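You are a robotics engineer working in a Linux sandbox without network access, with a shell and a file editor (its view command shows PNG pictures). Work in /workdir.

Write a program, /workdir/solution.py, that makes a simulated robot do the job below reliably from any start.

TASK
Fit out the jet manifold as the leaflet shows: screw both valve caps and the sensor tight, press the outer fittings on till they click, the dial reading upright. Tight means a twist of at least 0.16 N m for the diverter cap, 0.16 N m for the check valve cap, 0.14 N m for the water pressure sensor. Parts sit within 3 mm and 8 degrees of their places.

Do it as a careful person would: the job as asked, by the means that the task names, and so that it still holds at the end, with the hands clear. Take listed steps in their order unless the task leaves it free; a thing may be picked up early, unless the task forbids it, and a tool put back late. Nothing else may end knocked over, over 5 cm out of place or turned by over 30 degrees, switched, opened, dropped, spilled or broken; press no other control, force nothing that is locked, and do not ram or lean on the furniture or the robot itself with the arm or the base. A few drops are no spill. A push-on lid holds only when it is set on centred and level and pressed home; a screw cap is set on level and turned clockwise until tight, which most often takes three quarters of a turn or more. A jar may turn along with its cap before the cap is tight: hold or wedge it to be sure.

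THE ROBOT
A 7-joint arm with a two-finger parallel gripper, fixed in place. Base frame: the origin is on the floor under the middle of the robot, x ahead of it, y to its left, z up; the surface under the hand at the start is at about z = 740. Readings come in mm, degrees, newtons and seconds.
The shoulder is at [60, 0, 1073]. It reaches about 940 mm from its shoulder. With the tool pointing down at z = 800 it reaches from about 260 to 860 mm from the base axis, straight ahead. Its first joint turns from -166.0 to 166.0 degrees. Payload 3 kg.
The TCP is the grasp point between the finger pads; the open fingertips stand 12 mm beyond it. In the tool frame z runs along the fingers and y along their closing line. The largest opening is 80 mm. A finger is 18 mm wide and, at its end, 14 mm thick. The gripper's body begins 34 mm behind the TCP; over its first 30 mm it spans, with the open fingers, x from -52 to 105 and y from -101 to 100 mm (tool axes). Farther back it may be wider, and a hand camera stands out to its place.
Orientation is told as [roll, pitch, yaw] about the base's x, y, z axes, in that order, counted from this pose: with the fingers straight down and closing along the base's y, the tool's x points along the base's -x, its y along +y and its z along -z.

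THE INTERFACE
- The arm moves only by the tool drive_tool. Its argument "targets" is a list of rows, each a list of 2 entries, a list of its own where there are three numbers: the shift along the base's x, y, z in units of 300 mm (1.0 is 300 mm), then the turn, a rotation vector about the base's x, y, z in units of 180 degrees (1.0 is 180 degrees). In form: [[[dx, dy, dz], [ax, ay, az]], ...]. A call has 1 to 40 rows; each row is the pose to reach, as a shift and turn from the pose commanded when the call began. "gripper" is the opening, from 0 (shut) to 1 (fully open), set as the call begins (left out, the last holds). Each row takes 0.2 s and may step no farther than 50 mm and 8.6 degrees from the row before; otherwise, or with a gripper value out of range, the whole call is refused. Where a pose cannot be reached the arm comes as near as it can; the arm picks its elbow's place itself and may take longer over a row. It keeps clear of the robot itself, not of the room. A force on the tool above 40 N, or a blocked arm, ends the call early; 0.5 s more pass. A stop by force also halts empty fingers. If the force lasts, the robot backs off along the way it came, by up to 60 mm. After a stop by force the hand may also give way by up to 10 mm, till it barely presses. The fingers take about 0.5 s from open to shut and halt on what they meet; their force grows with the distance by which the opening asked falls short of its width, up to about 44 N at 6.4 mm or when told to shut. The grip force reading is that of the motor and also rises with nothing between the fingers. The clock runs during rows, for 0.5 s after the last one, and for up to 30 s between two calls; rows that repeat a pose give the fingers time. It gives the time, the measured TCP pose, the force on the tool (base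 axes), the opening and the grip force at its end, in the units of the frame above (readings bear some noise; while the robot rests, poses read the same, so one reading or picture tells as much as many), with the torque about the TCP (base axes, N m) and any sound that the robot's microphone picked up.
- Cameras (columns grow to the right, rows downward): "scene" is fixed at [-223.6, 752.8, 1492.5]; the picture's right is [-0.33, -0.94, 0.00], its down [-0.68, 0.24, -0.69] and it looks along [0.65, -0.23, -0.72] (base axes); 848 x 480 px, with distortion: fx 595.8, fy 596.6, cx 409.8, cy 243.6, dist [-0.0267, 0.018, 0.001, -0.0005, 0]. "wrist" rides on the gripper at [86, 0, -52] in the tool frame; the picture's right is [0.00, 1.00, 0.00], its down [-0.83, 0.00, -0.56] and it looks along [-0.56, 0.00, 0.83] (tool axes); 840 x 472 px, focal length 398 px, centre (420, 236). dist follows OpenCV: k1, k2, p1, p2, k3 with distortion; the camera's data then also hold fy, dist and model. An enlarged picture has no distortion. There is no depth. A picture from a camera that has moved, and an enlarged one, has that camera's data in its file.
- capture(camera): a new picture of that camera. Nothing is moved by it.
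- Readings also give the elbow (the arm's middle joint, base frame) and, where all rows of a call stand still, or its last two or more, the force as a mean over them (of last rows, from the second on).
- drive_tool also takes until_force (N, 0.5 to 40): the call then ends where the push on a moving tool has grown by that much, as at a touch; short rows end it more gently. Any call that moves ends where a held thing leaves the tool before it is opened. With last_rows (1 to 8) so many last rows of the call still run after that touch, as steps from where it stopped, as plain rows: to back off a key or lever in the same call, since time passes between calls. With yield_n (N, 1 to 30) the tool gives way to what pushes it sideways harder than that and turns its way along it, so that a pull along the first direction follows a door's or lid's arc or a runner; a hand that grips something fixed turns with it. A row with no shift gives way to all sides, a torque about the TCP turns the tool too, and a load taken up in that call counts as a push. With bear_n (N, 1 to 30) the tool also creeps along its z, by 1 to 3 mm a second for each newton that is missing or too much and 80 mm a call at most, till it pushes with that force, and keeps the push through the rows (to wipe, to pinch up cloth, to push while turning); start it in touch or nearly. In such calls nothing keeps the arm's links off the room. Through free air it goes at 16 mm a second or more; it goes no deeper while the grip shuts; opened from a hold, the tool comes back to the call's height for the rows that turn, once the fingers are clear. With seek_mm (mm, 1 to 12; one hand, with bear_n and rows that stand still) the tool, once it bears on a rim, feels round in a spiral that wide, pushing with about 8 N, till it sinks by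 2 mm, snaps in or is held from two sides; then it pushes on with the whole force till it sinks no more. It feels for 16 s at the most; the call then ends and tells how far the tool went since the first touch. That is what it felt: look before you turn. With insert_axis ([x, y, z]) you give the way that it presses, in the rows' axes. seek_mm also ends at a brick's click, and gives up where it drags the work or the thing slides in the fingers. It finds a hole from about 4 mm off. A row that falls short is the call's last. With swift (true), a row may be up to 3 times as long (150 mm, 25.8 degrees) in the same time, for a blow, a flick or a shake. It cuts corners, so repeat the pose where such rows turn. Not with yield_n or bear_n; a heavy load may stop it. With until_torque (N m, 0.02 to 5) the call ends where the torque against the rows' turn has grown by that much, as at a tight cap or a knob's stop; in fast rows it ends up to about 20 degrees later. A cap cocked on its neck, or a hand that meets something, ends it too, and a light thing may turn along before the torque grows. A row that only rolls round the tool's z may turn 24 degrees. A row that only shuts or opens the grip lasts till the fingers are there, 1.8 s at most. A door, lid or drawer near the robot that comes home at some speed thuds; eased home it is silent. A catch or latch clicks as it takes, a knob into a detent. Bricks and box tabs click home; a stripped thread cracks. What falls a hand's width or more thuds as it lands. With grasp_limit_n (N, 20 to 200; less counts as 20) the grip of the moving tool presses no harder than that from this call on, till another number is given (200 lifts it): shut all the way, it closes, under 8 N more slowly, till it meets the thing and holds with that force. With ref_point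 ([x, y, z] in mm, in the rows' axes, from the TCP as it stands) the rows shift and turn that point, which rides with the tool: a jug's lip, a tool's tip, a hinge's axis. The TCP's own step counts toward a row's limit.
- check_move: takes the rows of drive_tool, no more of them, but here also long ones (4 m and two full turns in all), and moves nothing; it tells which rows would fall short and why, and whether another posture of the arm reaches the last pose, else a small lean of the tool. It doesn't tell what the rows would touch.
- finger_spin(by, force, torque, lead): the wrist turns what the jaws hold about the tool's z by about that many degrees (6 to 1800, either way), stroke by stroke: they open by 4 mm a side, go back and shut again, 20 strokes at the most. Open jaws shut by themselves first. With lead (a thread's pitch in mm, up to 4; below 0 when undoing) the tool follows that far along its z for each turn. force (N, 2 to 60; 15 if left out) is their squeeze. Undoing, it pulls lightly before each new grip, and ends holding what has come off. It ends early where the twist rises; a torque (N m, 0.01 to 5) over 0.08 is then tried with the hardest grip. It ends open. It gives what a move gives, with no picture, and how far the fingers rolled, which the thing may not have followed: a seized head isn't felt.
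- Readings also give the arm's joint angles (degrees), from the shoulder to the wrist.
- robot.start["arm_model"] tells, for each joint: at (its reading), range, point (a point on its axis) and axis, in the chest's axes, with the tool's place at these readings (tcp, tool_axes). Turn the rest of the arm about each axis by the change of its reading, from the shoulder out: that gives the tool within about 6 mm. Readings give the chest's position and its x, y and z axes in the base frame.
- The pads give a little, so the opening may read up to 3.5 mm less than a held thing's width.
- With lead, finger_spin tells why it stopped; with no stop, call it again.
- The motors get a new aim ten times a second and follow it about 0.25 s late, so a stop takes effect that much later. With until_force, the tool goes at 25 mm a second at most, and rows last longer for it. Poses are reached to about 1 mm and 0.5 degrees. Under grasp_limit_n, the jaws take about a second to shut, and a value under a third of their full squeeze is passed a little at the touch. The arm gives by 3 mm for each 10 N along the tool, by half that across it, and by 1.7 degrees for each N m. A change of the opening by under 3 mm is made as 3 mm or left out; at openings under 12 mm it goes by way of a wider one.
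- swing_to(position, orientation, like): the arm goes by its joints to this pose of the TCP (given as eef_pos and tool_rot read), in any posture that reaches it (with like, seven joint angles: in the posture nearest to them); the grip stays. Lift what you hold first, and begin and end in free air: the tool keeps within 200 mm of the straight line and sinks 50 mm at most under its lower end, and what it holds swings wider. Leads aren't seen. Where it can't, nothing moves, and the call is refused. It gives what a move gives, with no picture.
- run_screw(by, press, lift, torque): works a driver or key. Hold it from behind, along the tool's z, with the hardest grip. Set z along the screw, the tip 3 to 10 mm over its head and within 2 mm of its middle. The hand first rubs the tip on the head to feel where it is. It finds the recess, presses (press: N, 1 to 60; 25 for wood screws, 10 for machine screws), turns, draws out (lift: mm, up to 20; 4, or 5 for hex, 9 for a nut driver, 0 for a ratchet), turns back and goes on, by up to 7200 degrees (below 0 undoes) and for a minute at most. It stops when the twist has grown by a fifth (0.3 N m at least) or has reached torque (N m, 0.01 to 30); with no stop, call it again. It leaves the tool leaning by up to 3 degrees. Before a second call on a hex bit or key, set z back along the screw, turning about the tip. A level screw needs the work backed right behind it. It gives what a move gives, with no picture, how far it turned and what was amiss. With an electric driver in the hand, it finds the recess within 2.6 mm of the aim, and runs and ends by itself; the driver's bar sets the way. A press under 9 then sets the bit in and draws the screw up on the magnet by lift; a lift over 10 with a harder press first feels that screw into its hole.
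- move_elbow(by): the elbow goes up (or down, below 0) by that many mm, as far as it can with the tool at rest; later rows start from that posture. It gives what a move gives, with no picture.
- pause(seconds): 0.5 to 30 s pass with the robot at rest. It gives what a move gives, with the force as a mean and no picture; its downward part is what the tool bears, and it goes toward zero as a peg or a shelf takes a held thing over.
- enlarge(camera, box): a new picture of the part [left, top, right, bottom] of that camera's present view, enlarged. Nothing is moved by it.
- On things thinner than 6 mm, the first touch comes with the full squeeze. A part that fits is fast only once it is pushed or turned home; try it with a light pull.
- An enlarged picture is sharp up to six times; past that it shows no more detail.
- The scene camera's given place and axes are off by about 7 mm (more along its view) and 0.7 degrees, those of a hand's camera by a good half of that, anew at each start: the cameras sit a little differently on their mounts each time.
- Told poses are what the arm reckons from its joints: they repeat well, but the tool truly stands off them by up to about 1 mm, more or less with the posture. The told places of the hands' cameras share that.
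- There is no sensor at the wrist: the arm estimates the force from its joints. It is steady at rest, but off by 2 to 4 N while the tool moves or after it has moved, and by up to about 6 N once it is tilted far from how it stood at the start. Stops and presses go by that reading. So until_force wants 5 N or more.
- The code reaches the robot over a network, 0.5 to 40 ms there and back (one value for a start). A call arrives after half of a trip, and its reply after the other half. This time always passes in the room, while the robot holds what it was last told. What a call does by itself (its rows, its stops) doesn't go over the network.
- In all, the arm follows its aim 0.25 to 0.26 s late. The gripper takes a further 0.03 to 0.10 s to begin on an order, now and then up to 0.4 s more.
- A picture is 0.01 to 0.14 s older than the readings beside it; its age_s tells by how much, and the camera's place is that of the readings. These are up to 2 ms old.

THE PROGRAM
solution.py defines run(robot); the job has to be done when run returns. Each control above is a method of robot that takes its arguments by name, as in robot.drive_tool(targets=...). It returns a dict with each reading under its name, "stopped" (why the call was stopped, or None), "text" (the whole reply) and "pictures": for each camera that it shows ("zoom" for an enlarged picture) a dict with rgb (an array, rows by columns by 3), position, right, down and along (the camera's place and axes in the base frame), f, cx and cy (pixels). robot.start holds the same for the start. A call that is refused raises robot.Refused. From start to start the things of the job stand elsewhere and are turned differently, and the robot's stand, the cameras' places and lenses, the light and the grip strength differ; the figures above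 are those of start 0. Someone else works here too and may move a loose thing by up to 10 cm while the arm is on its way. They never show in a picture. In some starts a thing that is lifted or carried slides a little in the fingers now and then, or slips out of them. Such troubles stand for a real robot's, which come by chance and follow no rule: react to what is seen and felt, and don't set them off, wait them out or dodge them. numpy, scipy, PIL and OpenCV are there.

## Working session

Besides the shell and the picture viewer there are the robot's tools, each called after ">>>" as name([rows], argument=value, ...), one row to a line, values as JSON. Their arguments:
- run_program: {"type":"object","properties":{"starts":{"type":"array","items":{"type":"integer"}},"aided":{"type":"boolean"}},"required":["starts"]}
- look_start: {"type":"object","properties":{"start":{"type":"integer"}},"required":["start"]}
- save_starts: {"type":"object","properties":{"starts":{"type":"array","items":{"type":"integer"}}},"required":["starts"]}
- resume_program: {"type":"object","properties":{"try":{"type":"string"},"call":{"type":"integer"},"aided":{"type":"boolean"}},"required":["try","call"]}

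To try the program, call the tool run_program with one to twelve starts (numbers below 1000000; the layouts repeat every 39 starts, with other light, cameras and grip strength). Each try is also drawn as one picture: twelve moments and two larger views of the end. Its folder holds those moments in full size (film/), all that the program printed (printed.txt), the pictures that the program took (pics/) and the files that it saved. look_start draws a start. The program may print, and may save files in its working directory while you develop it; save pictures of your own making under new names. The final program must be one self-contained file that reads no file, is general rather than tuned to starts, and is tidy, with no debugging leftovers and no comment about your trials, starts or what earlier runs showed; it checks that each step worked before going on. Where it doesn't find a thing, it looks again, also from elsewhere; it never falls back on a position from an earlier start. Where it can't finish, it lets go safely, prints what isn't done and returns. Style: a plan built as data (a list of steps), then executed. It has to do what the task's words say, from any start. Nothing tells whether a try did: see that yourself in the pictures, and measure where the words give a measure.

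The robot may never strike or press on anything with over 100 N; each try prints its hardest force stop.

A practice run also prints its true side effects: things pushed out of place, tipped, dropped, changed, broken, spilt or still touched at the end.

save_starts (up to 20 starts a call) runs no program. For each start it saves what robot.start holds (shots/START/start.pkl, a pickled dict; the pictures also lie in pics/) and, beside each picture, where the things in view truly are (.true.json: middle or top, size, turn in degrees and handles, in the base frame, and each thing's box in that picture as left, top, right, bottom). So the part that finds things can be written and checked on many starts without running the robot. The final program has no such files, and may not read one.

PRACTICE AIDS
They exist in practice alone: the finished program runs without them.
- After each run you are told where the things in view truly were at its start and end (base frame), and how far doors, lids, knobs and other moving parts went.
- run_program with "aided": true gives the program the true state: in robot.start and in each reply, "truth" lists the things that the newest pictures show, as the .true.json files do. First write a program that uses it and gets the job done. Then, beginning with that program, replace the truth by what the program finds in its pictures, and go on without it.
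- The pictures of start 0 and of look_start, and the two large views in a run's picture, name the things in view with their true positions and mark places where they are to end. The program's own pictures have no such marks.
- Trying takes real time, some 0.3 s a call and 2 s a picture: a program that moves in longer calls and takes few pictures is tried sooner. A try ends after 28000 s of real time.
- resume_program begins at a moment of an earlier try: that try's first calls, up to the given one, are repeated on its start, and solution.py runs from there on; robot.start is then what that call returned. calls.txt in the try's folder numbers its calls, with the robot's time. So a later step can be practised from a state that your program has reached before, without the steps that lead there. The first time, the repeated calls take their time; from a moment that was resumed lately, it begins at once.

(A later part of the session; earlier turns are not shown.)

```bash
cd /workdir && ls runs | tail -12 && ls runs/025_start36 && cat tmp/lib.py && cat dev/log.py && grep -n "MISHAP\|slipped\|left the tool" runs/025_start36/log.txt | cut -c1-220 | head -20
```

```text
024_start7
024_start8
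024_start9
025_start27
025_start29
025_start30
025_start31
025_start32
025_start35
025_start36
025_start37
025_start38
calls.txt
events.pkl
film
film.png
log.txt
pics
printed.txt
solution.py
import sys,json,pickle,glob,time,os
for f in sorted(glob.glob('/workdir/src/[a-x]_*.py')): exec(compile(open(f).read(),f,'exec'))
np.set_printoptions(suppress=True,linewidth=200)
KINDS={k.name:k for k in (GATE,GLAND,DIVERTER_CAP,HANDWHEEL,POPPET,SPRING,CHECK_CAP,BARB,STOPPER,GAUGE,SENSOR,DRAIN_CAP)}
def true_pose(t,off=0):
    k=KINDS[t['name']]; L=t['size'][2]
    if t['tilt']<20: R=about(Z,t['yaw'])
    else: R=about(Z,t['yaw']+off+(-180 if k is SENSOR else 90 if k is GAUGE else -90))@about(Y,t['tilt'])@about(Z,90)
    return pose(np.array(t['centre'])-R[:,2]*L/2,R)
def start(i): return pickle.load(open(f'/workdir/shots/{i}/start.pkl','rb'))
def truth(i):
    T={}
    for cam in ('scene','wrist'):
        for t in json.load(open(f'/workdir/shots/{i}/pics/000_{cam}.true.json'))['things']:
            if 'centre' in t: T[t['name'],tuple(t['centre'])]=t
    return list(T.values())
def montage(ims,cols,path):
    h=max(i.shape[0] for i in ims); w=max(i.shape[1] for i in ims); rows=-(-len(ims)//cols); out=np.zeros((h*rows,w*cols,3),np.uint8)
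    for k,i in enumerate(ims): out[k//cols*h:k//cols*h+i.shape[0],k%cols*w:k%cols*w+i.shape[1]]=i
    cv2.imwrite(path,out[...,::-1])
def exactM(i):
    if i%39==15: return next(events('022_start15'))['frame']
    x,y,yaw,ex=pickle.load(open('/workdir/tmp/mpose.pkl','rb'))[i%39]
    if i%39==5: y=36
    R=about(Z,yaw)[:2,:2]; o={-90:(665,36.6),-45:(338.3,673.5),-135:(573.5,-384.9)}[yaw]
    d=(np.array([x,y])-o)@R; d=np.round(d/50)*50
    return pose([*(o+R@d),740],about(Z,yaw))
def overlay(pic,rgb,solids,col=(255,0,255),scale=1):
    for s in solids:
        c=s.corners
        if ((c-pic.camera[:3,3])@pic.camera[:3,2]).min()<15: continue
        q=(pic.project(c)+.5)*scale-.5
        if len(c)==8:
            for a in range(8):
                for b in (1,2,4):
                    if not a&b: cv2.line(rgb,*[tuple(np.int32(np.clip(q[k],-1e5,1e5)*16)) for k in (a,a|b)],col,1,cv2.LINE_AA,4)
        else:
            cv2.polylines(rgb,[cv2.convexHull(np.int32(q*16)),np.int32(q[len(q)//2:]*16)],True,col,1,cv2.LINE_AA,4)
    return rgb
def survey(i,recal=True):
    d=pickle.load(open(sorted(glob.glob(f'/workdir/runs/*_start{i}/survey.pkl'))[-1],'rb'))
    P=[]; table=Picture(d['start']['pictures']['scene'],None).table
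    for s in d['shots']:
        p=Picture(s,table); p.rgb=s['rgb']; P.append(p)
        for finger in np.split(fingers(80),2):
            fill(p.open,p.project((finger[:,None]+grid(*[(-1.5,1.5)]*3)).reshape(-1,3),d['seat']),0)
    if recal: d['frame'],d['mount'],d['e']=calibrate(P,d['second'])
    for p in P: p.camera=inverse(d['frame'])@p.told@d['mount']
    return P,d

class FakeArm:
    def __init__(s,i): s.kinematics=Kinematics(start(i)); s.frame=exactM(i)
def layout(i):
    M=exactM(i); leaf=pickle.load(open('/workdir/tmp/leaf.pkl','rb'))
    parts=[Part(KINDS[t['name']],inverse(M)@true_pose(t,90*(i==38 and 'sensor' in t['name']))) for t in truth(i) if t['name'] in KINDS]
    return parts,[STAND,*(leaflet(*leaf[i]) if i in leaf else leaflet(85,180,0,425))]
import builtins
builtins.note=lambda *a:None
def events(pattern,what=None):
    for f in sorted(glob.glob(f'/workdir/runs/{pattern}/events.pkl')):
        for e in pickle.load(open(f,'rb')):
            e['dir']=os.path.dirname(f); e['tag']=e['dir'].split('/')[-1].replace('_start','.')+':'+str(e['n'])
            if what is None or e['what'] in what: yield e
def evpic(e):
    b=sorted(glob.glob(e['dir']+'/pics/*_wrist.json'),key=lambda f:int(f.split('/')[-1].split('_')[0]))[e['pic']][:-5]; d=json.load(open(b+'.json')); d['rgb']=cv2.imread(b+'.png')[...,::-1].copy()
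    p=Picture(d,e['table']); p.rgb=d['rgb']
    for finger in np.split(fingers(e['width']),2):
        fill(p.open,p.project((finger[:,None]+grid(*[(-1.5,1.5)]*3)).reshape(-1,3),e['seat']@e['mount']),0)
    p.camera=inverse(e['frame'])@p.told@e['mount']; return p
class Still:
    def __init__(s,e,p): s.tool=e['tool']; s.p=p; s.width=e['width']; s.frame=e['frame']
    def shoot(s): return s.p
    def look(s,*a): return s.p
def evscene(e):
    p=evpic(e); st=Still(e,p); sc=Scene(st,st); sc.leaflet=leaflet(85,184); part=Part(KINDS[e['kind']],e['before'])
    sc.parts=[Part(KINDS[k],f) for k,f in e['others']]+[part]; sc.heights=lambda *a:None
    return sc,part,p
def everr(e,frame):
    k=KINDS[e['kind']]; c=carry(frame,[Z*k.length/2])[0]
    L=[(carry(inverse(e['frame']),[t['centre']])[0]-c,t['tilt']) for t in e['truth']]
    return min(L,key=lambda x:np.linalg.norm(x[0])) if L else (np.full(3,np.nan),np.nan)
def evcrop(p,part,frames,half=60,scale=3,solids=None):
    c=np.int32(p.project(Part(part.kind,frames[0]).middle if solids is None else carry(frames[0],solids[0].corners).mean(0)))
    im=cv2.resize(p.rgb,None,fx=scale,fy=scale,interpolation=cv2.INTER_CUBIC)
    for f,col in zip(frames,((255,0,255),(0,255,255),(255,255,0))): overlay(p,im,moved(solids or part.kind.solids,f),col,scale)
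    im=cv2.copyMakeBorder(im,*[half*scale]*4,cv2.BORDER_CONSTANT); x,y=np.clip(c,0,p.size)*scale
    return im[y:y+2*half*scale,x:x+2*half*scale].copy()
def label(im,text): cv2.putText(im,text,(3,14),0,.45,(255,255,0),1,cv2.LINE_AA); return im
import pickle, time, re, traceback
LOG=open('log.txt','w'); EVENTS=[]; TAP=None; FIT=None
class Tap:
    def __init__(s,robot): s.r=robot; s.start=robot.start; s.Refused=robot.Refused; s.truth=robot.start.get('truth',[]); s.time=0; s.n=0; s.pics=0; s.last=None
    def __getattr__(s,name):
        def call(**k):
            try: o=getattr(s.r,name)(**k)
            except s.Refused as e: say('  ! refused',name,e,np.round(FIT.arm.joints),np.round(k.get('like',0))); raise
            s.n+=1; s.time=o.get('time',s.time); s.pics+=name=='capture'
            if o.get('truth'): s.truth=o['truth']
            if 'seek_mm' in k: say('  seek',re.sub(r'\s+',' ',' '.join(l for l in o['text'].split('\n') if not re.match(r'(time|eef|tool_rot|wrist_f|ft_|grip_|joint|elbow|chest|truth|mean)',l)))[:300])
            if o.get('heard') and o['heard']!='snap' or (o.get('stopped') and 'until_force' not in k and name!='finger_spin'): say('  !',name,o.get('heard'),o.get('stopped'))
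            return o
        return call
def say(*a): print(f'{TAP.n} {TAP.time:.0f}s p{TAP.pics}',*a,file=LOG,flush=True)
def f1(v): return '('+' '.join(f'{x:.1f}' for x in v)+')'
def things():
    T=TAP.truth; T=T.get('things',[]) if isinstance(T,dict) else T
    return [t for t in T if 'centre' in t]
def true(part,frame):
    arm=FIT.arm; c=carry(frame,[Z*part.kind.length/2])[0]; L=[(carry(inverse(arm.frame),[t['centre']])[0],t) for t in things() if t['name']==part.kind.name]
    if not L: return ''
    p,t=min(L,key=lambda x:np.linalg.norm(x[0]-c)); R=arm.tool[:3,:3]
    out=f"err{f1((p-c)@R)} tilt {t['tilt']}/{lean_of(frame):.0f}"
    if part.kind.folds and t['tilt']<20: out+=f" spin {wrap(t['yaw']-heading_of((arm.frame@frame)[:3,0]),360/part.kind.folds):.0f}"
    if np.linalg.norm(p-c)>3: out+=' OFF'
    if abs(t['tilt']-lean_of(frame))>12: out+=' TILT'
    return out
def note(what,*a):
    arm=FIT.arm
    if what=='stock': return say(what,len(a[0]),*[p.kind.name[-6:]+f1(p.middle)+true(p,p.pose) for p in a[0] if 'OFF' in true(p,p.pose) or p.kind not in (BARB,SENSOR,STOPPER) and lean_of(p.pose)>20 or 'TILT' in true(p,p.pose)])
    if a and isinstance(a[0],Part):
        part,frame=a[:2]; R=arm.tool[:3,:3]; d=(Part(part.kind,frame).middle-part.middle)@R; w=turn_of(frame[:3,:3]@part.pose[:3,:3].T)@R
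        if what in ('look','reach','hover','inspect'):
            EVENTS.append(dict(what=what,n=TAP.n,pic=TAP.pics,kind=part.kind.name,before=part.pose,after=frame,tool=arm.tool,width=arm.width,frame=arm.frame,mount=FIT.scene.eyes.mount,seat=FIT.scene.eyes.seat,table=FIT.scene.eyes.table,truth=[t for t in things() if t['name']==part.kind.name],others=[(p.kind.name,p.pose) for p in FIT.scene.parts if p is not part]))
            pickle.dump(EVENTS,open('events.pkl','wb'))
        return say(what,part.kind.name[-6:],f'at{f1(Part(part.kind,frame).middle)} h{180-lean_of(arm.tool):.0f}',f'moved{f1(d)}{f1(w)}'*(what in ('look','hover','spin')),true(part,frame),*[f'{x:.2f}' for x in a[2:]])
    say(what,*[round(x,3) if isinstance(x,float) else x for x in a])
real_run=run; real_init=Fitter.__init__
def init(s,robot):
    global FIT; FIT=s; real_init(s,robot)
Fitter.__init__=init
def run(robot):
    global TAP; TAP=Tap(robot); t=time.process_time()
    try: real_run(TAP)
    except Exception: print(traceback.format_exc()[-500:]); say(traceback.format_exc())
    print('fitted',sum(p.fitted for p in FIT.scene.parts),'cpu',round(time.process_time()-t))
24:84 144s p20 MISHAP the stem gland is not where it was
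211:555 994s p87   ! swing_to None the held thing left the tool; the commanded pose is now the measured one
212:555 994s p87 MISHAP the held thing left the tool; the commanded pose is now the measured one
217:610 1065s p103 MISHAP the water pressure sensor is not to be seen
221:663 1135s p119 MISHAP the water pressure sensor is not to be seen
225:716 1202s p135 MISHAP the water pressure sensor is not to be seen
229:769 1273s p151 MISHAP the water pressure sensor is not to be seen
233:822 1340s p167 MISHAP the water pressure sensor is not to be seen
237:875 1408s p183 MISHAP the water pressure sensor is not to be seen
241:928 1478s p199 MISHAP the water pressure sensor is not to be seen
245:981 1548s p215 MISHAP the water pressure sensor is not to be seen
```

```bash
cd /workdir && sed -n 198,213p runs/025_start36/log.txt | cut -c1-260; sed -n 543,558p runs/025_start36/calls.txt | cut -c1-420
```

```text
527 958s p84 hover  gauge at(124.9 52.2 101.4) h12 moved(-0.2 -0.0 -0.4)(0.0 -1.0 -0.0) err(1.3 0.0 0.1) tilt 0/1 spin -0 0.58
528 959s p84 entry  gauge at(125.0 52.4 93.0) h11  err(0.9 0.0 -0.3) tilt 1/0 spin -0
529 960s p84 touch  gauge at(125.0 52.3 89.2) h11  err(2.0 -0.2 -0.3) tilt 1/0 spin -0 60.17 46.00 0.00
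530 961s p84 touch  gauge at(125.0 52.2 89.2) h11  err(1.1 -0.0 -0.1) tilt 1/0 spin -0 60.17 46.00 0.00
531 965s p84   seek the tool went since the first touch: [-2.2, 0.2, -12.5] stopped in row 3: it sank and bears again, or is held from two sides; the commanded pose is now the measured one
531 965s p84   ! drive_tool None stopped in row 3: it sank and bears again, or is held from two sides; the commanded pose is now the measured one
531 965s p84 touch  gauge at(124.7 50.1 76.5) h12  err(1.4 0.2 0.2) tilt 0/1 spin -0 47.48 46.00 1.00
536 970s p84 pressed 12.5 46.3 [-13.   2.  24.] -1
542 976s p85 inspect  gauge at(125.0 51.9 75.8) h6  err(-0.8 0.7 0.8) tilt 0/0 spin 1 0.80 0.60 0.40
542 976s p85 choose water pressure sensor [4.4]
547 983s p86 look sensor at(-13.6 -204.0 14.9) h29 moved(-0.7 0.2 -0.4)(-0.0 -0.3 0.0) err(1.0 0.5 0.3) tilt 90/89 0.59 0.44
551 986s p87 reach sensor at(-13.6 -204.3 15.1) h29  err(1.0 0.1 0.5) tilt 90/88 0.56 0.43
552 988s p87 shut sensor at(-13.6 -204.3 15.1) h29  err(0.1 0.0 0.0) tilt 90/88 30.20 30.00
555 994s p87   ! swing_to None the held thing left the tool; the commanded pose is now the measured one
555 994s p87 MISHAP the held thing left the tool; the commanded pose is now the measured one
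560 999s p87   ! drive_tool thud None
543 978.5 s drive_tool
544 980.7 s swing_to
545 981.6 s drive_tool
546 982.7 s pause
547 982.7 s capture
548 983.6 s drive_tool
549 985.5 s drive_tool
550 986.5 s pause
551 986.6 s capture
552 988.3 s drive_tool
553 989.2 s drive_tool
554 990.3 s drive_tool
555 993.9 s swing_to
556 994.9 s pause
557 995.6 s drive_tool
558 996.8 s drive_tool
```

```bash
cd /workdir && grep -c "" runs/02[0-5]_start*/log.txt | tail -50 | tr '\n' ' '; grep -H "left the tool\|slipped out\|thud" runs/02[1-5]_start*/log.txt | grep -v MISHAP | cut -c1-200;  grep -H "slipped out" runs/02[1-5]_start*/log.txt | cut -c1-200
```

```text
runs/020_start14/log.txt:274 runs/020_start22/log.txt:11 runs/020_start8/log.txt:251 runs/021_start0/log.txt:139 runs/021_start1/log.txt:241 runs/021_start14/log.txt:234 runs/021_start2/log.txt:242 runs/021_start22/log.txt:226 runs/021_start28/log.txt:274 runs/021_start3/log.txt:75 runs/021_start5/log.txt:280 runs/022_start0/log.txt:229 runs/022_start11/log.txt:238 runs/022_start12/log.txt:248 runs/022_start15/log.txt:162 runs/022_start16/log.txt:228 runs/022_start17/log.txt:265 runs/022_start22/log.txt:250 runs/022_start3/log.txt:246 runs/022_start4/log.txt:253 runs/023_start19/log.txt:293 runs/023_start20/log.txt:195 runs/023_start21/log.txt:358 runs/023_start24/log.txt:87 runs/023_start25/log.txt:336 runs/023_start26/log.txt:241 runs/023_start33/log.txt:329 runs/023_start34/log.txt:115 runs/024_start10/log.txt:232 runs/024_start13/log.txt:252 runs/024_start15/log.txt:246 runs/024_start18/log.txt:311 runs/024_start23/log.txt:237 runs/024_start6/log.txt:236 runs/024_start7/log.txt:265 runs/024_start8/log.txt:207 runs/024_start9/log.txt:265 runs/025_start27/log.txt:298 runs/025_start29/log.txt:236 runs/025_start30/log.txt:243 runs/025_start31/log.txt:230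 runs/025_start32/log.txt:218 runs/025_start35/log.txt:229 runs/025_start36/log.txt:245 runs/025_start37/log.txt:230 runs/025_start38/log.txt:213 runs/021_start3/log.txt:87 141s p20   ! drive_tool None stopped in row 3: the held thing left the tool; the commanded pose is now the measured one
runs/021_start3/log.txt:149 230s p34   ! drive_tool None stopped in row 2: the held thing left the tool; the commanded pose is now the measured one
runs/022_start15/log.txt:198 391s p33   ! swing_to thud the held thing left the tool; the commanded pose is now the measured one
runs/023_start19/log.txt:235 430s p39   ! drive_tool thud None
runs/023_start20/log.txt:329 586s p60   ! drive_tool thud None
runs/023_start20/log.txt:486 832s p100   ! drive_tool thud None
runs/023_start20/log.txt:487 833s p100   ! pause thud None
runs/023_start21/log.txt:90 153s p20   ! drive_tool thud None
runs/023_start21/log.txt:292 528s p55   ! drive_tool thud None
runs/023_start21/log.txt:529 887s p100   ! drive_tool thud None
runs/023_start21/log.txt:883 1521s p156   ! drive_tool thud None
runs/023_start25/log.txt:409 730s p76   ! drive_tool thud None
runs/023_start25/log.txt:508 873s p95   ! drive_tool thud None
runs/023_start26/log.txt:467 843s p76   ! drive_tool thud None
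runs/023_start26/log.txt:601 1027s p98   ! pause thud, thud None
runs/023_start33/log.txt:165 271s p35   ! drive_tool thud None
runs/023_start33/log.txt:532 898s p103   ! swing_to None the held thing left the tool; the commanded pose is now the measured one
runs/023_start33/log.txt:769 1321s p136   ! drive_tool thud None
runs/023_start33/log.txt:934 1668s p160   ! drive_tool thud None
runs/024_start7/log.txt:44 87s p13   ! drive_tool None stopped in row 3: the held thing left the tool; the commanded pose is now the measured one
runs/025_start27/log.txt:63 112s p16   ! drive_tool None stopped in row 2: the held thing left the tool; the commanded pose is now the measured one
runs/025_start29/log.txt:67 113s p17   ! swing_to None the held thing left the tool; the commanded pose is now the measured one
runs/025_start36/log.txt:555 994s p87   ! swing_to None the held thing left the tool; the commanded pose is now the measured one
runs/025_start36/log.txt:560 999s p87   ! drive_tool thud None
```

```bash
cd /workdir && sed -n 555,570p runs/025_start36/calls.txt; ls runs/025_start36/film; sed -n 213,218p runs/025_start36/log.txt | cut -c1-300; cat runs/025_start36/printed.txt | tail -20 | cut -c1-300; ls runs/025_start36/pics | sed -n 170,182p
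```

```text
555 993.9 s swing_to
556 994.9 s pause
557 995.6 s drive_tool
558 996.8 s drive_tool
559 997.5 s drive_tool
560 998.8 s drive_tool
561 999.9 s drive_tool
562 1004.7 s swing_to
563 1005.4 s drive_tool
564 1006.4 s pause
565 1006.4 s capture
566 1008.5 s swing_to
567 1009.5 s pause
568 1009.5 s capture
569 1012.1 s swing_to
570 1013.1 s pause
00_0s.png
01_40s.png
02_117s.png
03_168s.png
04_249s.png
05_350s.png
06_546s.png
07_767s.png
08_947s.png
09_1110s.png
10_1369s.png
11_1554s.png
560 999s p87   ! drive_tool thud None
565 1006s p88 inspect sensor at(159.0 -50.0 75.3) h6  err(585.6 -208.2 693.4) tilt 90/0 OFF TILT 0.45 0.22 -0.29
586 1030s p95 missing 1
610 1065s p103 stock 13
610 1065s p103 MISHAP the water pressure sensor is not to be seen
618 1075s p104 inspect sensor at(159.0 -50.0 75.4) h6  err(583.6 -210.0 694.5) tilt 90/0 OFF TILT 0.52 0.21 -0.29
stem gland: the stem gland is not where it was
water pressure sensor: the held thing left the tool; the commanded pose is now the measured one
water pressure sensor: the water pressure sensor is not to be seen
water pressure sensor: the water pressure sensor is not to be seen
water pressure sensor: the water pressure sensor is not to be seen
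water pressure sensor: the water pressure sensor is not to be seen
water pressure sensor: the water pressure sensor is not to be seen
water pressure sensor: the water pressure sensor is not to be seen
water pressure sensor: the water pressure sensor is not to be seen
water pressure sensor: the water pressure sensor is not to be seen
gave up on the water pressure sensor; not done: water pressure sensor, drain cap
fitted 12 cpu 190
463_wrist.png
469_wrist.json
469_wrist.png
479_wrist.json
479_wrist.png
483_wrist.json
483_wrist.png
490_wrist.json
490_wrist.png
506_wrist.json
506_wrist.png
511_wrist.json
511_wrist.png
```

```bash
cd /workdir && cat src/h_eyes.py src/j_scene.py
```

```text
# ---------------------------------------------------------------- looking

# The views of a survey: the point looked at, the heading and dip of the gaze, the distance.
SURVEY = (((88, 0, 40), 90, 70, 380), ((20, 40, 30), 25, 62, 330), ((-20, -180, 0), 90, 80, 350),
          ((260, -180, 0), 90, 80, 350), ((170, 40, 30), 155, 62, 330),
          ((260, 110, 0), 90, 72, 330), ((-30, 110, 0), 90, 72, 330))
CLOSE_VIEWS = (((70, 0, 72), 0, 56, 190), ((105, 0, 72), 90, 56, 190),
               ((140, 0, 72), 180, 56, 190), ((105, 0, 72), 270, 56, 190))
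WIDER_VIEWS = (((120, -280, 0), 90, 85, 380), ((-90, -250, 0), 130, 75, 330),
               ((380, -250, 0), 50, 75, 330), ((370, 40, 0), 60, 75, 330),
               ((-110, 0, 0), 120, 80, 300), ((30, 60, 0), 270, 80, 280),
               ((190, 60, 0), 270, 80, 280), ((90, -60, 10), 90, 60, 250))


class Eyes:
    """Takes pictures with the hand's camera and tells their places in the manifold's frame."""

    def __init__(self, arm, planner):
        self.arm, self.planner = arm, planner
        pictures = arm.robot.start["pictures"]
        self.scene = Picture(pictures["scene"], np.array([146., 178, 164]))
        first = Picture(pictures["wrist"], self.scene.table)
        self.table, self.seat = first.table, inverse(arm.measured) @ first.told
        self.mount = pose()

    def place(self, picture):
        picture.camera = inverse(self.arm.frame) @ picture.told @ self.mount
        return picture

    def overview(self):
        return Picture(self.arm.robot.capture(camera="scene")["pictures"]["scene"], self.scene.table)

    def shoot(self):
        self.arm.rest()
        picture = Picture(self.arm.robot.capture(camera="wrist")["pictures"]["wrist"], self.table)
        self.table = picture.table
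        for finger in np.split(fingers(self.arm.width), 2):
            padded = (finger[:, None] + grid(*[(-1.5, 1.5)] * 3)).reshape(-1, 3)
            fill(picture.open, picture.project(padded, self.seat @ self.mount), 0)
        return self.place(picture)

    def view(self, point, heading, dip, distance):
        """The tool's pose from which its camera gazes at a point."""
        rot = about(Z, heading) @ about(Y, dip - 56) @ DOWN
        return pose(point - rot @ (self.seat[:3, 2] * distance + self.seat[:3, 3]), rot)

    def look(self, point, heading, dip, distance, heights):
        """A picture from the view that is nearest to the one asked and that the arm can reach."""
        changes = grid(range(-60, 61, 15), (0, -8, -16, 10), (0, 40, -40))
        tools = np.stack([self.view(np.array(point, float), *change + (heading, dip, distance))
                          for change in changes])
        joints, cost = self.planner.postures(tools, heights)
        cost += (np.linalg.norm(changes / (25, 8, 40), axis=1) + 3 * heights.risk(tools, 80)
                 + self.planner.qualms(tools))
        if not np.isfinite(cost.min()):
            raise Mishap("no view can be reached")
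        self.arm.travel(tools[cost.argmin()], joints[cost.argmin()], heights)
        return self.shoot()
# ---------------------------------------------------------------- knowing where things are

class Scene:
    """What is known of the things on the table, and the looking that keeps it true."""

    def __init__(self, arm, eyes):
        self.arm, self.eyes = arm, eyes
        self.leaflet = leaflet(85, 150, width=560)      # wherever it may be, till it is seen
        self.parts = []
        self.portrait = None                            # of the part that was taken last

    def others(self, *but):
        return [*self.leaflet, *(s for part in self.parts if part not in but for s in part.solids)]

    def heights(self, *but):
        return Heights([STAND, *self.others(*but)])

    def loose(self):
        return [part for part in self.parts if not part.fitted]

    def evidence(self, pictures, part, **options):
        """What pictures tell about a part, or about as much of it as stands out of its place."""
        sunk = [step.sunk + step.place[2] - part.pose[2, 3] for step in PLAN if part.is_at(step)]
        seen = Part(part.kind.above(min(sunk[0], part.kind.length - 8)) if sunk else part.kind,
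                    part.pose)
        return Evidence(pictures, seen.kind, seen.middle,
                        [*MANIFOLD, *FURNITURE, *self.others(part)], **options)

    def survey(self, views):
        heights = self.heights()
        return [self.eyes.look(*view, heights) for view in views]

    def spot_manifold(self):
        """Find the manifold roughly, turning the arm aside to look again if need be."""
        frame, score = sight_manifold(self.eyes.scene)
        for aside in (-35, 70, -105, 140):
            note("spot", score)
            if score > .1:
                return frame
            self.arm.swing(pose(rot=about(Z, aside)) @ self.arm.target,
                           self.arm.joints + aside * np.eye(7)[0])
            frame, score = max(map(sight_manifold, (self.eyes.shoot(), self.eyes.overview())),
                               key=lambda found: found[1])
        raise Mishap("the manifold is not to be seen")

    def find_all(self):
        """Find the manifold, the leaflet and the parts."""
        self.arm.frame = self.spot_manifold()
        for _ in range(3):
            pictures = self.survey(SURVEY[:1])
            frame, score = sight_manifold(pictures[0])
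            self.arm.frame = frame if score > .1 else self.arm.frame
            pictures += self.survey(SURVEY[1:] + CLOSE_VIEWS)
            frame, mount, misfit = calibrate(pictures, self.arm.frame)
            note("calibrate", score, misfit)
            if misfit < 1:
                break
        else:
            raise Mishap("the manifold's bores are not to be seen")
        self.arm.frame, self.eyes.mount = frame, mount
        pictures = [self.eyes.place(picture) for picture in pictures]
        place, score = sight_leaflet([pictures[k] for k in (0, 1, 4, 5, 6)])
        note("leaflet", place.round(), score)
        if score > .2:
            self.leaflet = leaflet(*place)
        self.take_stock(pictures)

    def take_stock(self, pictures, thorough=False):
        """Find anew all the parts that are not at their places; look wider if some are missed."""
        placed = [part for part in self.parts if any(map(part.is_at, PLAN))]
        wanted = [step.kind for step in PLAN if not any(part.is_at(step) for part in placed)]
        known = [*MANIFOLD, *FURNITURE, *self.leaflet, *(s for part in placed for s in part.solids)]
        self.parts = placed + find_parts(pictures, wanted, known)
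        if thorough or len(self.parts) < len(PLAN):
            note("missing", len(PLAN) - len(self.parts))
            self.parts = placed + find_parts(pictures + self.survey(WIDER_VIEWS), wanted, known)
        note("stock", self.parts)

    def examine(self, part, pictures):
        """Look at a part from two more sides to see how it rests: it may have fallen any way up."""
        views = [(part.middle, heading, 58, 200) for heading in (40, 140)]
        evidence = self.evidence(pictures + self.survey(views), part, slack=20)
        found = [evidence.sharpen(evidence.rest(part.middle, lean)) for lean in part.kind.rests]
        frame, plain = max(found, key=evidence.merit)
        note("examine", part, frame, plain, *map(evidence.merit, found))
        part.pose = evidence.spin(frame)

    def review(self, doubted, thorough):
        """Take stock anew; examine the parts that have moved, and those of a doubted kind."""
        trusted = [part for part in self.parts if part.kind is not doubted]
        pictures = self.survey(SURVEY)
        self.take_stock(pictures, thorough)
        for part in self.loose():
            if not any(map(part.is_at, PLAN)) and not any(map(part.is_like, trusted)):
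                self.examine(part, pictures)

    def look_closely(self, part):
        """Make a loose part's pose exact by a picture from where the hand is."""
        picture = self.eyes.shoot()
        evidence = self.evidence([picture], part)
        frame, plain = evidence.sharpen(evidence.slide(part.pose, 2, 2), trust=.03)
        note("look", part, frame, plain, evidence.fit(frame))
        if evidence.patches and (plain < .33 or evidence.fit(frame) < -.3):
            raise Mishap(f"the {part.kind.name} is not where it was")
        part.pose = frame
        return picture

    def look_between_fingers(self, part, earlier):
        """See that a part is still there, and just how it lies between the open fingers."""
        picture = self.eyes.shoot()
        evidence, last = self.evidence([earlier, picture], part), self.evidence([picture], part)
        turns = 3 * lies(part.pose)
        part.pose, _ = evidence.trace(part.pose, np.diag([1, 1, 1, turns, turns, turns]))
        _, plain = last.trace(part.pose, np.eye(6) / 9)
        note("reach", part, part.pose, plain, last.fit(part.pose))
        if last.patches and (plain < .3 or last.fit(part.pose) < -.3):
            raise Mishap(f"the {part.kind.name} is not where it was")
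        part.pose = evidence.spin(part.pose, least=.12)
        self.portrait = Portrait(last.patches[0], part) if last.patches else None

    def look_in_hand(self, part, grasp):
        """The grasp that a picture shows: a part may slide, or swing between the pads."""
        picture, tool = self.eyes.shoot(), self.arm.tool
        part.pose = tool @ inverse(self.portrait.slid(picture, tool, grasp) if self.portrait else grasp)
        motions = np.diag([1, .3, 1, .5, 3, .5]) @ np.kron(np.eye(2), tool[:3, :3].T)
        frame, plain = self.evidence([picture], part).trace(part.pose, motions)
        note("hover", part, frame, plain)
        part.pose = frame
        return inverse(frame) @ tool

    def inspect(self, step, part, aside=0):
        """Look at a step's place, and tell whether a part stands there; if so, how high."""
        middle = carry(pose(step.place), [step.kind.above(step.sunk).heart])[0]
        picture = self.eyes.look(middle, (90 if middle[1] < 1 else 180) + aside, 50, 170, self.heights())
        part.pose = pose(step.place)
        evidence = self.evidence([picture], part, slack=30)
        found = [evidence.trace(raised(part.pose, height), np.diag([.5, .5, 2, 1, 1, 0]))
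                 for height in range(0, step.entry - step.place[2] + 1, 3)]
        merits = [evidence.merit(one) + .1 * (one is found[0]) for one in found]
        part.pose, plain = found[np.argmax(merits)]
        if part.kind is GAUGE:
            part.pose = evidence.spin(part.pose)
        note("inspect", part, part.pose, part.pose[2, 3] - step.place[2], plain, evidence.fit(part.pose))
        return plain > .3 and evidence.fit(part.pose) > -.03
```

```bash
cd /workdir && for s in 27 38; do echo == $s; grep -n "dwheel\|choose valve\|replan" runs/025_start$s/log.txt | cut -c1-200 | head -24; done; echo; grep -H "inspect dwheel" runs/02[3-5]_start*/log.txt | awk '{print $1, $(NF-4), $(NF-3)}' | sed 's/runs.//; s/.log.txt:[0-9]*//' | tr '\n' ';'; echo;  grep -H "inspect r gate" runs/02[3-5]_start*/log.txt | awk '{print $1, $(NF-4), $(NF-3)}' | sed 's/runs.//; s/.log.txt:[0-9]*//' | tr '\n' ';'
```

```text
== 27
45:192 381s p46 replan 15.084
93:303 638s p60 choose valve handwheel [4.7]
94:307 646s p61 look dwheel at(-68.8 75.9 15.3) h0 moved(-0.4 0.8 -0.0)(0.0 0.0 0.0) err(1.2 -0.1 0.1) tilt 0/0 spin -0 0.46 0.42
95:311 651s p62 look dwheel at(-68.9 75.5 15.3) h12 moved(-0.1 0.3 -0.0)(0.0 0.0 0.0) err(-0.0 -1.5 0.1) tilt 0/0 spin -0 0.43 0.49
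96:315 655s p63 reach dwheel at(-69.1 75.6 15.5) h12  err(0.1 -1.4 0.3) tilt 0/0 spin -0 0.47 0.30
97:316 657s p63 shut dwheel at(-69.1 75.6 15.5) h12  err(0.0 -0.0 0.3) tilt 1/0 spin -0 38.20 36.00
99:322 664s p64 hover dwheel at(-0.2 -0.2 124.3) h12 moved(0.1 -0.0 0.3)(-0.0 -0.1 -0.0) err(-0.3 0.3 1.1) tilt 1/0 spin 14 0.43
100:323 665s p64 entry dwheel at(-0.1 -0.2 116.5) h12  err(-0.4 0.4 1.3) tilt 1/0 spin 14
101:324 667s p64 touch dwheel at(0.3 0.6 101.4) h12  err(-0.3 0.0 1.2) tilt 1/0 spin 14 86.17 84.00 0.00
103:335 677s p65 inspect dwheel at(-0.0 0.0 99.8) h6  err(-1.2 0.4 0.8) tilt 0/0 spin 14 0.55 0.43 0.49
110:349 700s p68 replan 12.402
292:833 1576s p135 inspect dwheel at(0.0 0.0 99.8) h6  err(-1.2 0.5 0.8) tilt 0/0 spin 14 0.58 0.42 0.49
== 38
61:176 363s p30 choose valve handwheel [1.6]
62:180 369s p31 look dwheel at(-114.1 83.8 15.2) h0 moved(0.5 1.2 0.0)(0.0 0.0 0.0) err(0.4 -0.5 0.1) tilt 0/0 spin -0 0.42 0.52
63:184 372s p32 reach dwheel at(-114.1 83.7 15.2) h0  err(0.4 -0.6 0.0) tilt 0/0 spin -0 0.46 0.47
64:185 374s p32 shut dwheel at(-114.1 83.7 15.2) h0  err(1.3 0.5 0.0) tilt 0/0 spin -0 38.30 36.00
66:190 380s p33 hover dwheel at(-0.2 0.2 124.4) h0 moved(-0.2 0.0 -0.4)(-0.0 0.0 0.0) err(0.1 0.3 0.2) tilt 0/0 spin 14 0.42
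67:191 381s p33 entry dwheel at(-0.1 -0.0 116.0) h0  err(0.3 0.2 0.8) tilt 0/0 spin 14
68:192 383s p33 touch dwheel at(-0.2 0.6 100.9) h0  err(0.7 0.3 0.7) tilt 0/0 spin 14 85.67 84.00 0.00
70:204 397s p34 inspect dwheel at(-0.1 0.0 99.5) h6  err(-0.2 -0.3 0.3) tilt 0/0 spin 14 0.22 0.47 0.48
207:563 1058s p80 inspect dwheel at(-0.0 0.0 99.7) h6  err(-0.2 -0.2 0.5) tilt 0/0 spin 14 0.45 0.47 0.51

023_start19 spin -0;023_start19 spin -0;023_start20 spin 1;023_start21 OFF TILT;023_start21 -3 OFF;023_start21 spin 0;023_start21 spin 0;023_start25 spin -0;023_start25 spin -0;023_start26 spin 0;023_start26 spin 0;023_start33 spin 0;023_start33 spin 0;024_start10 spin 0;024_start10 spin 0;024_start13 spin -1;024_start13 spin -1;024_start15 spin 0;024_start15 spin 0;024_start18 spin -0;024_start18 spin -0;024_start23 spin -0;024_start23 spin -0;024_start6 spin 0;024_start6 spin 0;024_start7 10 OFF;024_start7 spin 0;024_start7 spin 0;024_start8 spin -2;024_start8 spin -2;024_start9 spin -2;024_start9 spin -2;025_start27 spin 14;025_start27 spin 14;025_start29 -6 OFF;025_start29 spin -1;025_start29 spin -1;025_start30 spin 0;025_start30 spin 0;025_start31 spin 1;025_start31 spin 1;025_start32 spin -0;025_start32 spin -0;025_start35 spin -0;025_start36 spin 0;025_start37 spin -1;025_start37 spin -1;025_start38 spin 14;025_start38 spin 14;
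023_start19 spin -3;023_start20 -1 OFF;023_start20 spin -0;023_start21 spin -2;023_start24 57 OFF;023_start24 spin -2;023_start25 -57 OFF;023_start25 -57 OFF;023_start25 OFF TILT;023_start25 spin -3;023_start26 spin -3;023_start33 0 OFF;023_start33 spin -2;023_start34 OFF TILT;023_start34 spin 3;024_start10 spin -3;024_start13 spin 1;024_start15 spin -2;024_start18 spin 1;024_start23 spin -1;024_start6 spin 2;024_start7 OFF TILT;024_start7 spin -4;024_start8 spin 1;024_start9 -5 OFF;024_start9 -5 OFF;024_start9 -5 OFF;024_start9 -5 OFF;024_start9 -5 OFF;024_start9 spin -1;025_start27 OFF TILT;025_start27 OFF TILT;025_start27 spin -4;025_start29 spin 0;025_start30 spin 5;025_start30 spin 5;025_start30 spin 5;025_start30 spin 5;025_start31 spin 0;025_start32 spin 3;025_start35 spin -2;025_start36 spin 1;025_start37 spin 3;025_start38 spin -5;
```

```bash
cd /workdir && cat src/i_find.py
```

```text
# ---------------------------------------------------------------- finding the parts

# What else a known surface may pass for, in its shade or its gloss.
PASSES_FOR = {"white": ("cream",), "brass": ("black",)}


def hides(solid, place, camera):
    """Whether a solid would stand before a thing at that place, where the two overlap."""
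    nearest = (np.clip(place, solid.corners.min(0), solid.corners.max(0)) * .9
               + solid.corners.mean(0) * .1)
    return (camera - nearest) @ (nearest - place) > 0


def contour(kind, eye):
    """Points on the edges of a part that show from eye, and points a little farther along them."""
    pairs = []
    for (low, _, start), (high, _, end) in (s.corners[[0, -24]] for s in kind.solids if s.colour):
        for ring in (circle(low, start, int(2.5 * low)), circle(high, end, int(2.5 * high))):
            pairs.append((ring, ring + np.cross(Z, ring) / 50))
        line = np.linspace([low, 0, start], [high, 0, end], int(end - start) // 2 + 2)
        aside = np.degrees(np.arccos(min(low / np.hypot(*eye[:2]), 1)))
        for rot in about(Z, heading_of(eye) + np.array([-aside, aside])):
            pairs.append((line[1:-1] @ rot.T, line[2:] @ rot.T))
    points, nexts = map(np.vstack, zip(*pairs))
    rays = points[:, None] + unit(eye - points)[:, None] * np.arange(1.5, 60, 1.5)[:, None]
    shows = (np.hypot(rays[..., 0], rays[..., 1]) > kind.radius(rays[..., 2]) - .1).all(1)
    return points[shows], nexts[shows]


class Patch:
    """The piece of a picture round a place, with what is known to stand there."""

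    def __init__(self, picture, place, reach, known):
        self.picture, self.gains = picture, {}
        self.scale = picture.focal / max((place - picture.camera[:3, 3]) @ picture.camera[:3, 2], 50)
        span = picture.project(place + grid(*[(-reach, reach)] * 3) * .8)
        self.corner, end = (np.int32(np.clip(p, 0, picture.size)) for p in (span.min(0), span.max(0)))
        box = np.s_[self.corner[1]:end[1], self.corner[0]:end[0]]
        self.shades = picture.shades[box]
        self.seen, self.explained = (np.zeros(self.shades.shape[:2], np.float32) for _ in range(2))
        if not self.seen.size:
            return
        colours, labels = [None, *COLOURS], np.zeros(self.seen.shape, np.uint8)
        known = sorted(known, key=lambda solid: -picture.distance(solid.corners.mean(0)))
        for solid in (TABLE, PLATE, LABEL, STAND, *known):
            fill(labels, picture.outline(solid.corners) - self.corner, colours.index(solid.colour))
        self.bare = picture.open[box].copy()
        for solid in known:
            if hides(solid, place, picture.camera[:3, 3]):
                fill(self.bare, picture.outline(solid.corners) - self.corner, 0)
        self.seen[(labels > 0) & (self.bare > 0)] = 1
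        for label in np.unique(labels[labels > 0]):
            where = cv2.dilate(np.uint8(labels == label), np.ones((3, 3))) > 0
            for colour in (colours[label], *PASSES_FOR.get(colours[label], ())):
                self.explained[where] = np.maximum(self.explained[where],
                                                   likeness(self.shades[where], colour))

    def sees(self, points):
        pixels = np.float32(self.picture.project(points.reshape(1, -1, 3)) - self.corner)
        return cv2.remap(self.bare, pixels, None, cv2.INTER_NEAREST).reshape(points.shape[:-1]) > 0

    def sight(self, place):
        """How much of the close surroundings of a place is seen."""
        return self.seen.size and self.sees(place + grid(*[(-10, 0, 10)] * 3)).mean()

    def gain(self, colour):
        """How much better each pixel goes with a colour than with what is known to be there."""
        if colour not in self.gains:
            rival = .35 if colour == "wire" else np.maximum(self.explained, .35)
            gain = self.seen * (likeness(self.shades, colour) - rival if colour else 0)
            self.gains[colour] = gain.clip(0) if colour == "chrome" else gain
        return self.gains[colour]

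    def outline(self, kind, frame):
        """For each pixel, which of a part's solids shows there, counted from 1."""
        labels = np.zeros(self.seen.shape, np.uint8)
        level = (self.picture.camera - frame)[:3, 3] @ frame[:3, 2]
        for k in np.argsort(-abs(kind.levels - level)):
            pixels = self.picture.project(carry(frame, kind.solids[k].corners))
            fill(labels, pixels - self.corner, int(k) + 1)
        return labels

    def weigh(self, kind, frame):
        """The gain over a part's outline, and how much of that outline is seen; in mm²."""
        labels = self.outline(kind, frame)
        gain = sum(self.gain(s.colour)[labels == k].sum() for k, s in enumerate(kind.solids, 1))
        return np.array([gain, self.seen[labels > 0].sum()]) / self.scale ** 2

    def edges(self, kind, frame, reach):
        """For points on a part's edges: how far off (mm) an edge is seen within about reach, how
        plainly, and how that would change as the part shifts, or turns about its middle."""
        eye = carry(inverse(frame), self.picture.camera[None, :3, 3])[0]
        points, nexts = (carry(frame, some) for some in contour(kind, eye))
        pixels = self.picture.project(points)
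        across = unit(self.picture.project(nexts) - pixels)[:, ::-1] * (1, -1)
        steps = np.arange(-2 * reach * self.scale - 2, 2 * reach * self.scale + 2.1, .5)
        shades = self.picture.sample(pixels[:, None] + across[:, None] * steps[:, None])[..., :3]
        change = np.linalg.norm((shades[:, 4:] - shades[:, :-4]) / CONTRAST, axis=2)
        peak = change >= np.maximum(np.roll(change, 1, 1), np.roll(change, -1, 1))
        offs = steps[2:-2] / self.scale
        plain = peak * change / (change + .7) * np.exp(-np.square(offs / reach) / 2)
        pull = np.stack([((self.picture.project(points + way) - pixels) * across).sum(1)
                         for way in np.eye(3)], 1) / self.scale
        arms = np.radians(points - carry(frame, [kind.heart]))
        return np.c_[offs[plain.argmax(1)], plain.max(1), pull, np.cross(arms, pull)][self.sees(points)]


class Evidence:
    """What the pictures that show a place best tell about a part near it."""

    def __init__(self, pictures, kind, place, known, slack=14, count=5):
        near = [p for p in pictures if p.shows(p.project(place + grid(*[(-9, 9)] * 3))).any()]
        patches = [Patch(p, place, kind.reach + slack, known) for p in near]
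        patches.sort(key=lambda patch: -patch.sight(place) * patch.scale)
        self.kind, self.patches = kind, [p for p in patches[:count] if p.sight(place) > .1]

    def weigh(self, frame):
        return sum((patch.weigh(self.kind, frame) for patch in self.patches), np.zeros(2))

    def score(self, frame):
        """The area that a part at this pose explains, by the picture."""
        return self.weigh(frame)[0] / max(len(self.patches), 1)

    def fit(self, frame):
        """The gain by the area: 0.65 where all goes with the part, below 0 where little does."""
        gain, area = self.weigh(frame)
        return gain / (area + 50)

    def shifted(self, frame, motion):
        """A pose after a motion: a shift, and a turn about the part's middle."""
        middle = pose(carry(frame, [self.kind.heart])[0])
        return middle @ pose(motion[:3], turn(motion[3:])) @ inverse(middle) @ frame

    def adjust(self, frame, motions, rounds=4):
        """The pose near a given one that fits the colours seen."""
        amounts, _ = descend(lambda amounts: -self.score(self.shifted(frame, amounts @ motions)),
                             np.zeros(len(motions)), np.ones(len(motions)), rounds)
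        return self.shifted(frame, amounts @ motions)

    def slide(self, frame, by=4, rounds=4):
        """The best pose near a given one, as the part slides on what it rests on."""
        motions = np.diag([by, by, 0, 0, 0, 3. * by])[[0, 1, 5] if lies(frame) else [0, 1]]
        return self.adjust(frame, motions, rounds)

    def trace(self, frame, motions):
        """The pose near a given one that fits the edges seen, and how plainly they are seen.
        Each of the motions is as much as is to be expected of its sort."""
        amounts, now, plain = np.zeros(len(motions)), frame, np.zeros(1)
        for reach in (3, 2, 1.4, 1, .7, .7) if self.patches else ():
            edges = np.vstack([patch.edges(self.kind, now, reach) for patch in self.patches])
            offs, plain, slope = edges[:, 0], edges[:, 1], edges[:, 2:] @ motions.T
            offs = offs + slope @ amounts
            for _ in range(4):
                weights = plain ** 2 / (1 + np.square((offs - slope @ amounts) / reach * 2)) ** 2
                amounts = np.linalg.solve(slope.T * weights @ slope + np.eye(len(motions)),
                                          slope.T * weights @ offs)
            now = self.shifted(frame, amounts @ motions)
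        return now, plain.sum() / (len(plain) + 5)

    def rest(self, place, lean):
        """The pose near a place that fits best, for a part that rests at a given lean."""
        for by, shifts in ((5, (-9, 0, 9)), (2, (0,))):
            ways = grid(range(0, 360, 20), shifts) if lean % 180 else [(0, 0)]
            frames = [resting(self.kind, *(place + about(Z, heading) @ X * shift)[:2], heading, lean)
                      for heading, shift in ways]
            frame = self.slide(max(frames, key=self.score), by, 2)
            place = Part(self.kind, frame).middle
        return frame

    def settle(self, place):
        """The best resting pose near a place; unusual rests are tried where the usual fits ill."""
        best = []
        for lean in self.kind.rests:
            frame = self.rest(place, lean)
            best.append((self.score(frame) * (.93 if best else 1), frame))
            if self.fit(frame) > .45:
                break
        return max(best, key=lambda pair: pair[0])[1]

    def merit(self, found):
        frame, plain = found
        return plain + self.fit(frame) / 2

    def sharpen(self, frame, trust=0):
        """A resting pose made exact by the edges, a lying part being tried either way round."""
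        if not lies(frame):
            return self.trace(frame, np.diag([3, 3, .2, 0, 0, 0])[:3])
        flipped = self.slide(rested(self.kind, self.shifted(frame, np.r_[0, 0, 0, 0, 0, 180])), 3, 3)
        one, other = (self.trace(guess, np.diag([3, 3, .4, 2, 2, 8])) for guess in (frame, flipped))
        return one if self.merit(one) + trust > self.merit(other) else other

    def spin(self, frame, least=0):
        """The pose turned round its axis as the part's mark shows, if that shows plainly enough."""
        if not self.kind.mark:
            return frame
        mark, period = self.kind.mark, 360 // self.kind.folds
        spun = pose(rot=about(Z, range(360)))
        points = carry(spun, mark.on)
        normals = Z if mark.on[0, 2] > self.kind.length - 3 else unit(points * (1, 1, 0))
        sums = np.zeros((2, 360))
        for patch in self.patches:
            picture = patch.picture
            eye = carry(inverse(frame), picture.camera[None, :3, 3])[0]
            weights = np.maximum((unit(eye - points) * normals).sum(2) - .25, 0) * patch.scale
            weights *= patch.sees(carry(frame @ spun, mark.on))
            on, off = (picture.sample(picture.project(carry(frame @ spun, some)))[..., mark.channel]
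                       for some in (mark.on, mark.off))
            sums += (weights * np.sqrt(abs(on - off))).mean(1), weights.mean(1)
        total, weight = gaussian_filter1d(sums.reshape(2, -1, period).sum(1), 2, mode="wrap")
        profile = (total - weight * total.sum() / (weight.sum() + 1e-6)) / np.sqrt(weight + .1)
        return frame @ spun[int(wrap(profile.argmax(), period))] if profile.max() > least else frame


class Portrait:
    """Edges seen on a part between the open fingers, by which it is known again when held."""

    def __init__(self, patch, part):
        picture = patch.picture
        grain, outline = picture.grain(.7), np.zeros_like(picture.open)
        for solid in part.solids:
            fill(outline, picture.outline(solid.corners), 1)
        plain = (cv2.dilate(outline, np.ones((7, 7))) > 0) & (np.linalg.norm(grain, axis=2) > .45)
        rows, columns = np.random.default_rng(0).permutation(np.argwhere(plain))[:300].T
        rays = unit(np.c_[(np.c_[columns, rows] - picture.centre) / picture.focal, np.ones(len(rows))])
        depths = picture.distance(part.middle) + np.arange(-70, 70, .7)
        points = carry(inverse(part.pose) @ picture.camera, rays[:, None] * depths[:, None])
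        radii = np.maximum(*(part.kind.radius(points[..., 2] + off) for off in (-.7, .7)))
        outside = np.maximum(np.hypot(points[..., 0], points[..., 1]) - radii, 0)
        hit = outside.min(1) < .8
        points = points[np.arange(len(rows)), outside.argmin(1)]
        if hit.any():
            hit &= patch.sees(carry(part.pose, points))
        self.points, self.ways = points[hit], grain[rows[hit], columns[hit]]

    def slid(self, picture, tool, grasp):
        """The grasp as it was; or another, if the part has plainly slid or swung between the pads."""
        if len(self.points) < 50:
            return grasp
        grain, camera = picture.grain(1.2), inverse(tool) @ picture.camera
        gaze = unit(Z * PAD - camera[:3, 3])

        def best(slides):
            """The best of some slides: across the gaze, to the side, along the gaze, and a swing."""
            frames = (pose(Z * PAD + slides[:, :3] @ [np.cross(Y, gaze), Y, gaze], about(Y, slides[:, 3]))
                      @ pose(-Z * PAD) @ inverse(grasp))
            scores = np.concatenate([
                (cv2.remap(grain, np.float32(picture.project(carry(some, self.points), camera)), None,
                           cv2.INTER_LINEAR) * self.ways).sum(2).mean(1)
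                for some in np.array_split(frames, 8)])
            return slides[scores.argmax()], scores.max(), frames[scores.argmax()]

        coarse = grid(np.arange(-10, 10.1, .5), [0], range(-4, 13, 2), range(-18, 19, 2))
        fine = grid((-.25, 0, .25), np.linspace(-.6, .6, 5), (-1, 0, 1), (-1, 0, 1))
        slight = np.linalg.norm(coarse / (1.6, 1, 2.4, 3), np.inf, axis=1) < 1
        near, far = (best(best(slides)[0] + fine) for slides in (coarse[slight], coarse))
        note("slid", near[1], far[1], far[0].round(1))
        return inverse(far[2]) if far[1] > near[1] + .07 else grasp


def likely_places(pictures, kinds, known):
    """For each kind, the places where the pictures together show most of its colours."""
    places = grid(range(-196, 480, 4), range(-412, 240, 4)).reshape(169, -1, 2)
    sums = {kind: np.zeros((2, *places.shape[:2]), np.float32) for kind in kinds}
    for picture in pictures:
        free = picture.open.copy()
        for solid in known:
            fill(free, picture.outline(solid.corners), 0)
        shades, free = picture.shades[::2, ::2], free[::2, ::2]
        floor = np.max([likeness(shades, c) for c in ("table", "navy", "wood")], 0)
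        for kind in kinds:
            colours = {s.colour for s in kind.solids} - {"black", "brass", None}
            like = np.max([likeness(shades, c) for c in colours or {"black"}], 0)
            gain = (like - floor * (kind is not SPRING)).clip(-.1) * free
            layers = cv2.GaussianBlur(np.dstack([gain, np.float32(free)]), (0, 0), 2.5)
            height = kind.heart[2] if kind.rests[0] == 0 else 13
            pixels = picture.project(np.dstack([places, np.full(places.shape[:2], height)]))
            sums[kind] += np.moveaxis(cv2.remap(layers, np.float32(pixels / 2), None,
                                                cv2.INTER_LINEAR), 2, 0)
    leads = {}
    for kind, (gain, weight) in sums.items():
        mean = cv2.GaussianBlur(gain / (weight + 1), (0, 0), 1.5)
        peaks = (mean == cv2.dilate(mean, np.ones((9, 9)))) & (mean > .04)
        leads[kind] = places[peaks][np.argsort(-mean[peaks])[:8]]
    return leads


def find_parts(pictures, wanted, known):
    """Parts of the wanted kinds, the plainest first, each hiding or explaining what it covers."""
    def judged(kind, place, frame=None):
        evidence = Evidence(pictures, kind, place, known)
        part = Part(kind, evidence.settle(place) if frame is None else frame)
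        return evidence.score(part.pose), evidence, part

    wanted, known, found = list(wanted), list(known), []
    leads = [judged(kind, np.array([*place, 15]))
             for kind, places in likely_places(pictures, set(wanted), known).items()
             for place in places]
    while leads := [lead for lead in leads if lead[2].kind in wanted and lead[0] > 20]:
        leads.sort(key=lambda lead: lead[0])
        _, evidence, part = leads.pop()
        part.pose, plain = evidence.sharpen(part.pose)
        if plain < .27 or evidence.fit(part.pose) < .1:
            continue
        part.pose = evidence.spin(part.pose)
        found.append(part)
        wanted.remove(part.kind)
        known += part.solids
        leads = [judged(other.kind, other.middle, other.pose)
                 if np.linalg.norm(other.middle - part.middle) < part.kind.reach + other.kind.reach
                 else (score, view, other) for score, view, other in leads if other.kind in wanted]
    return found
```

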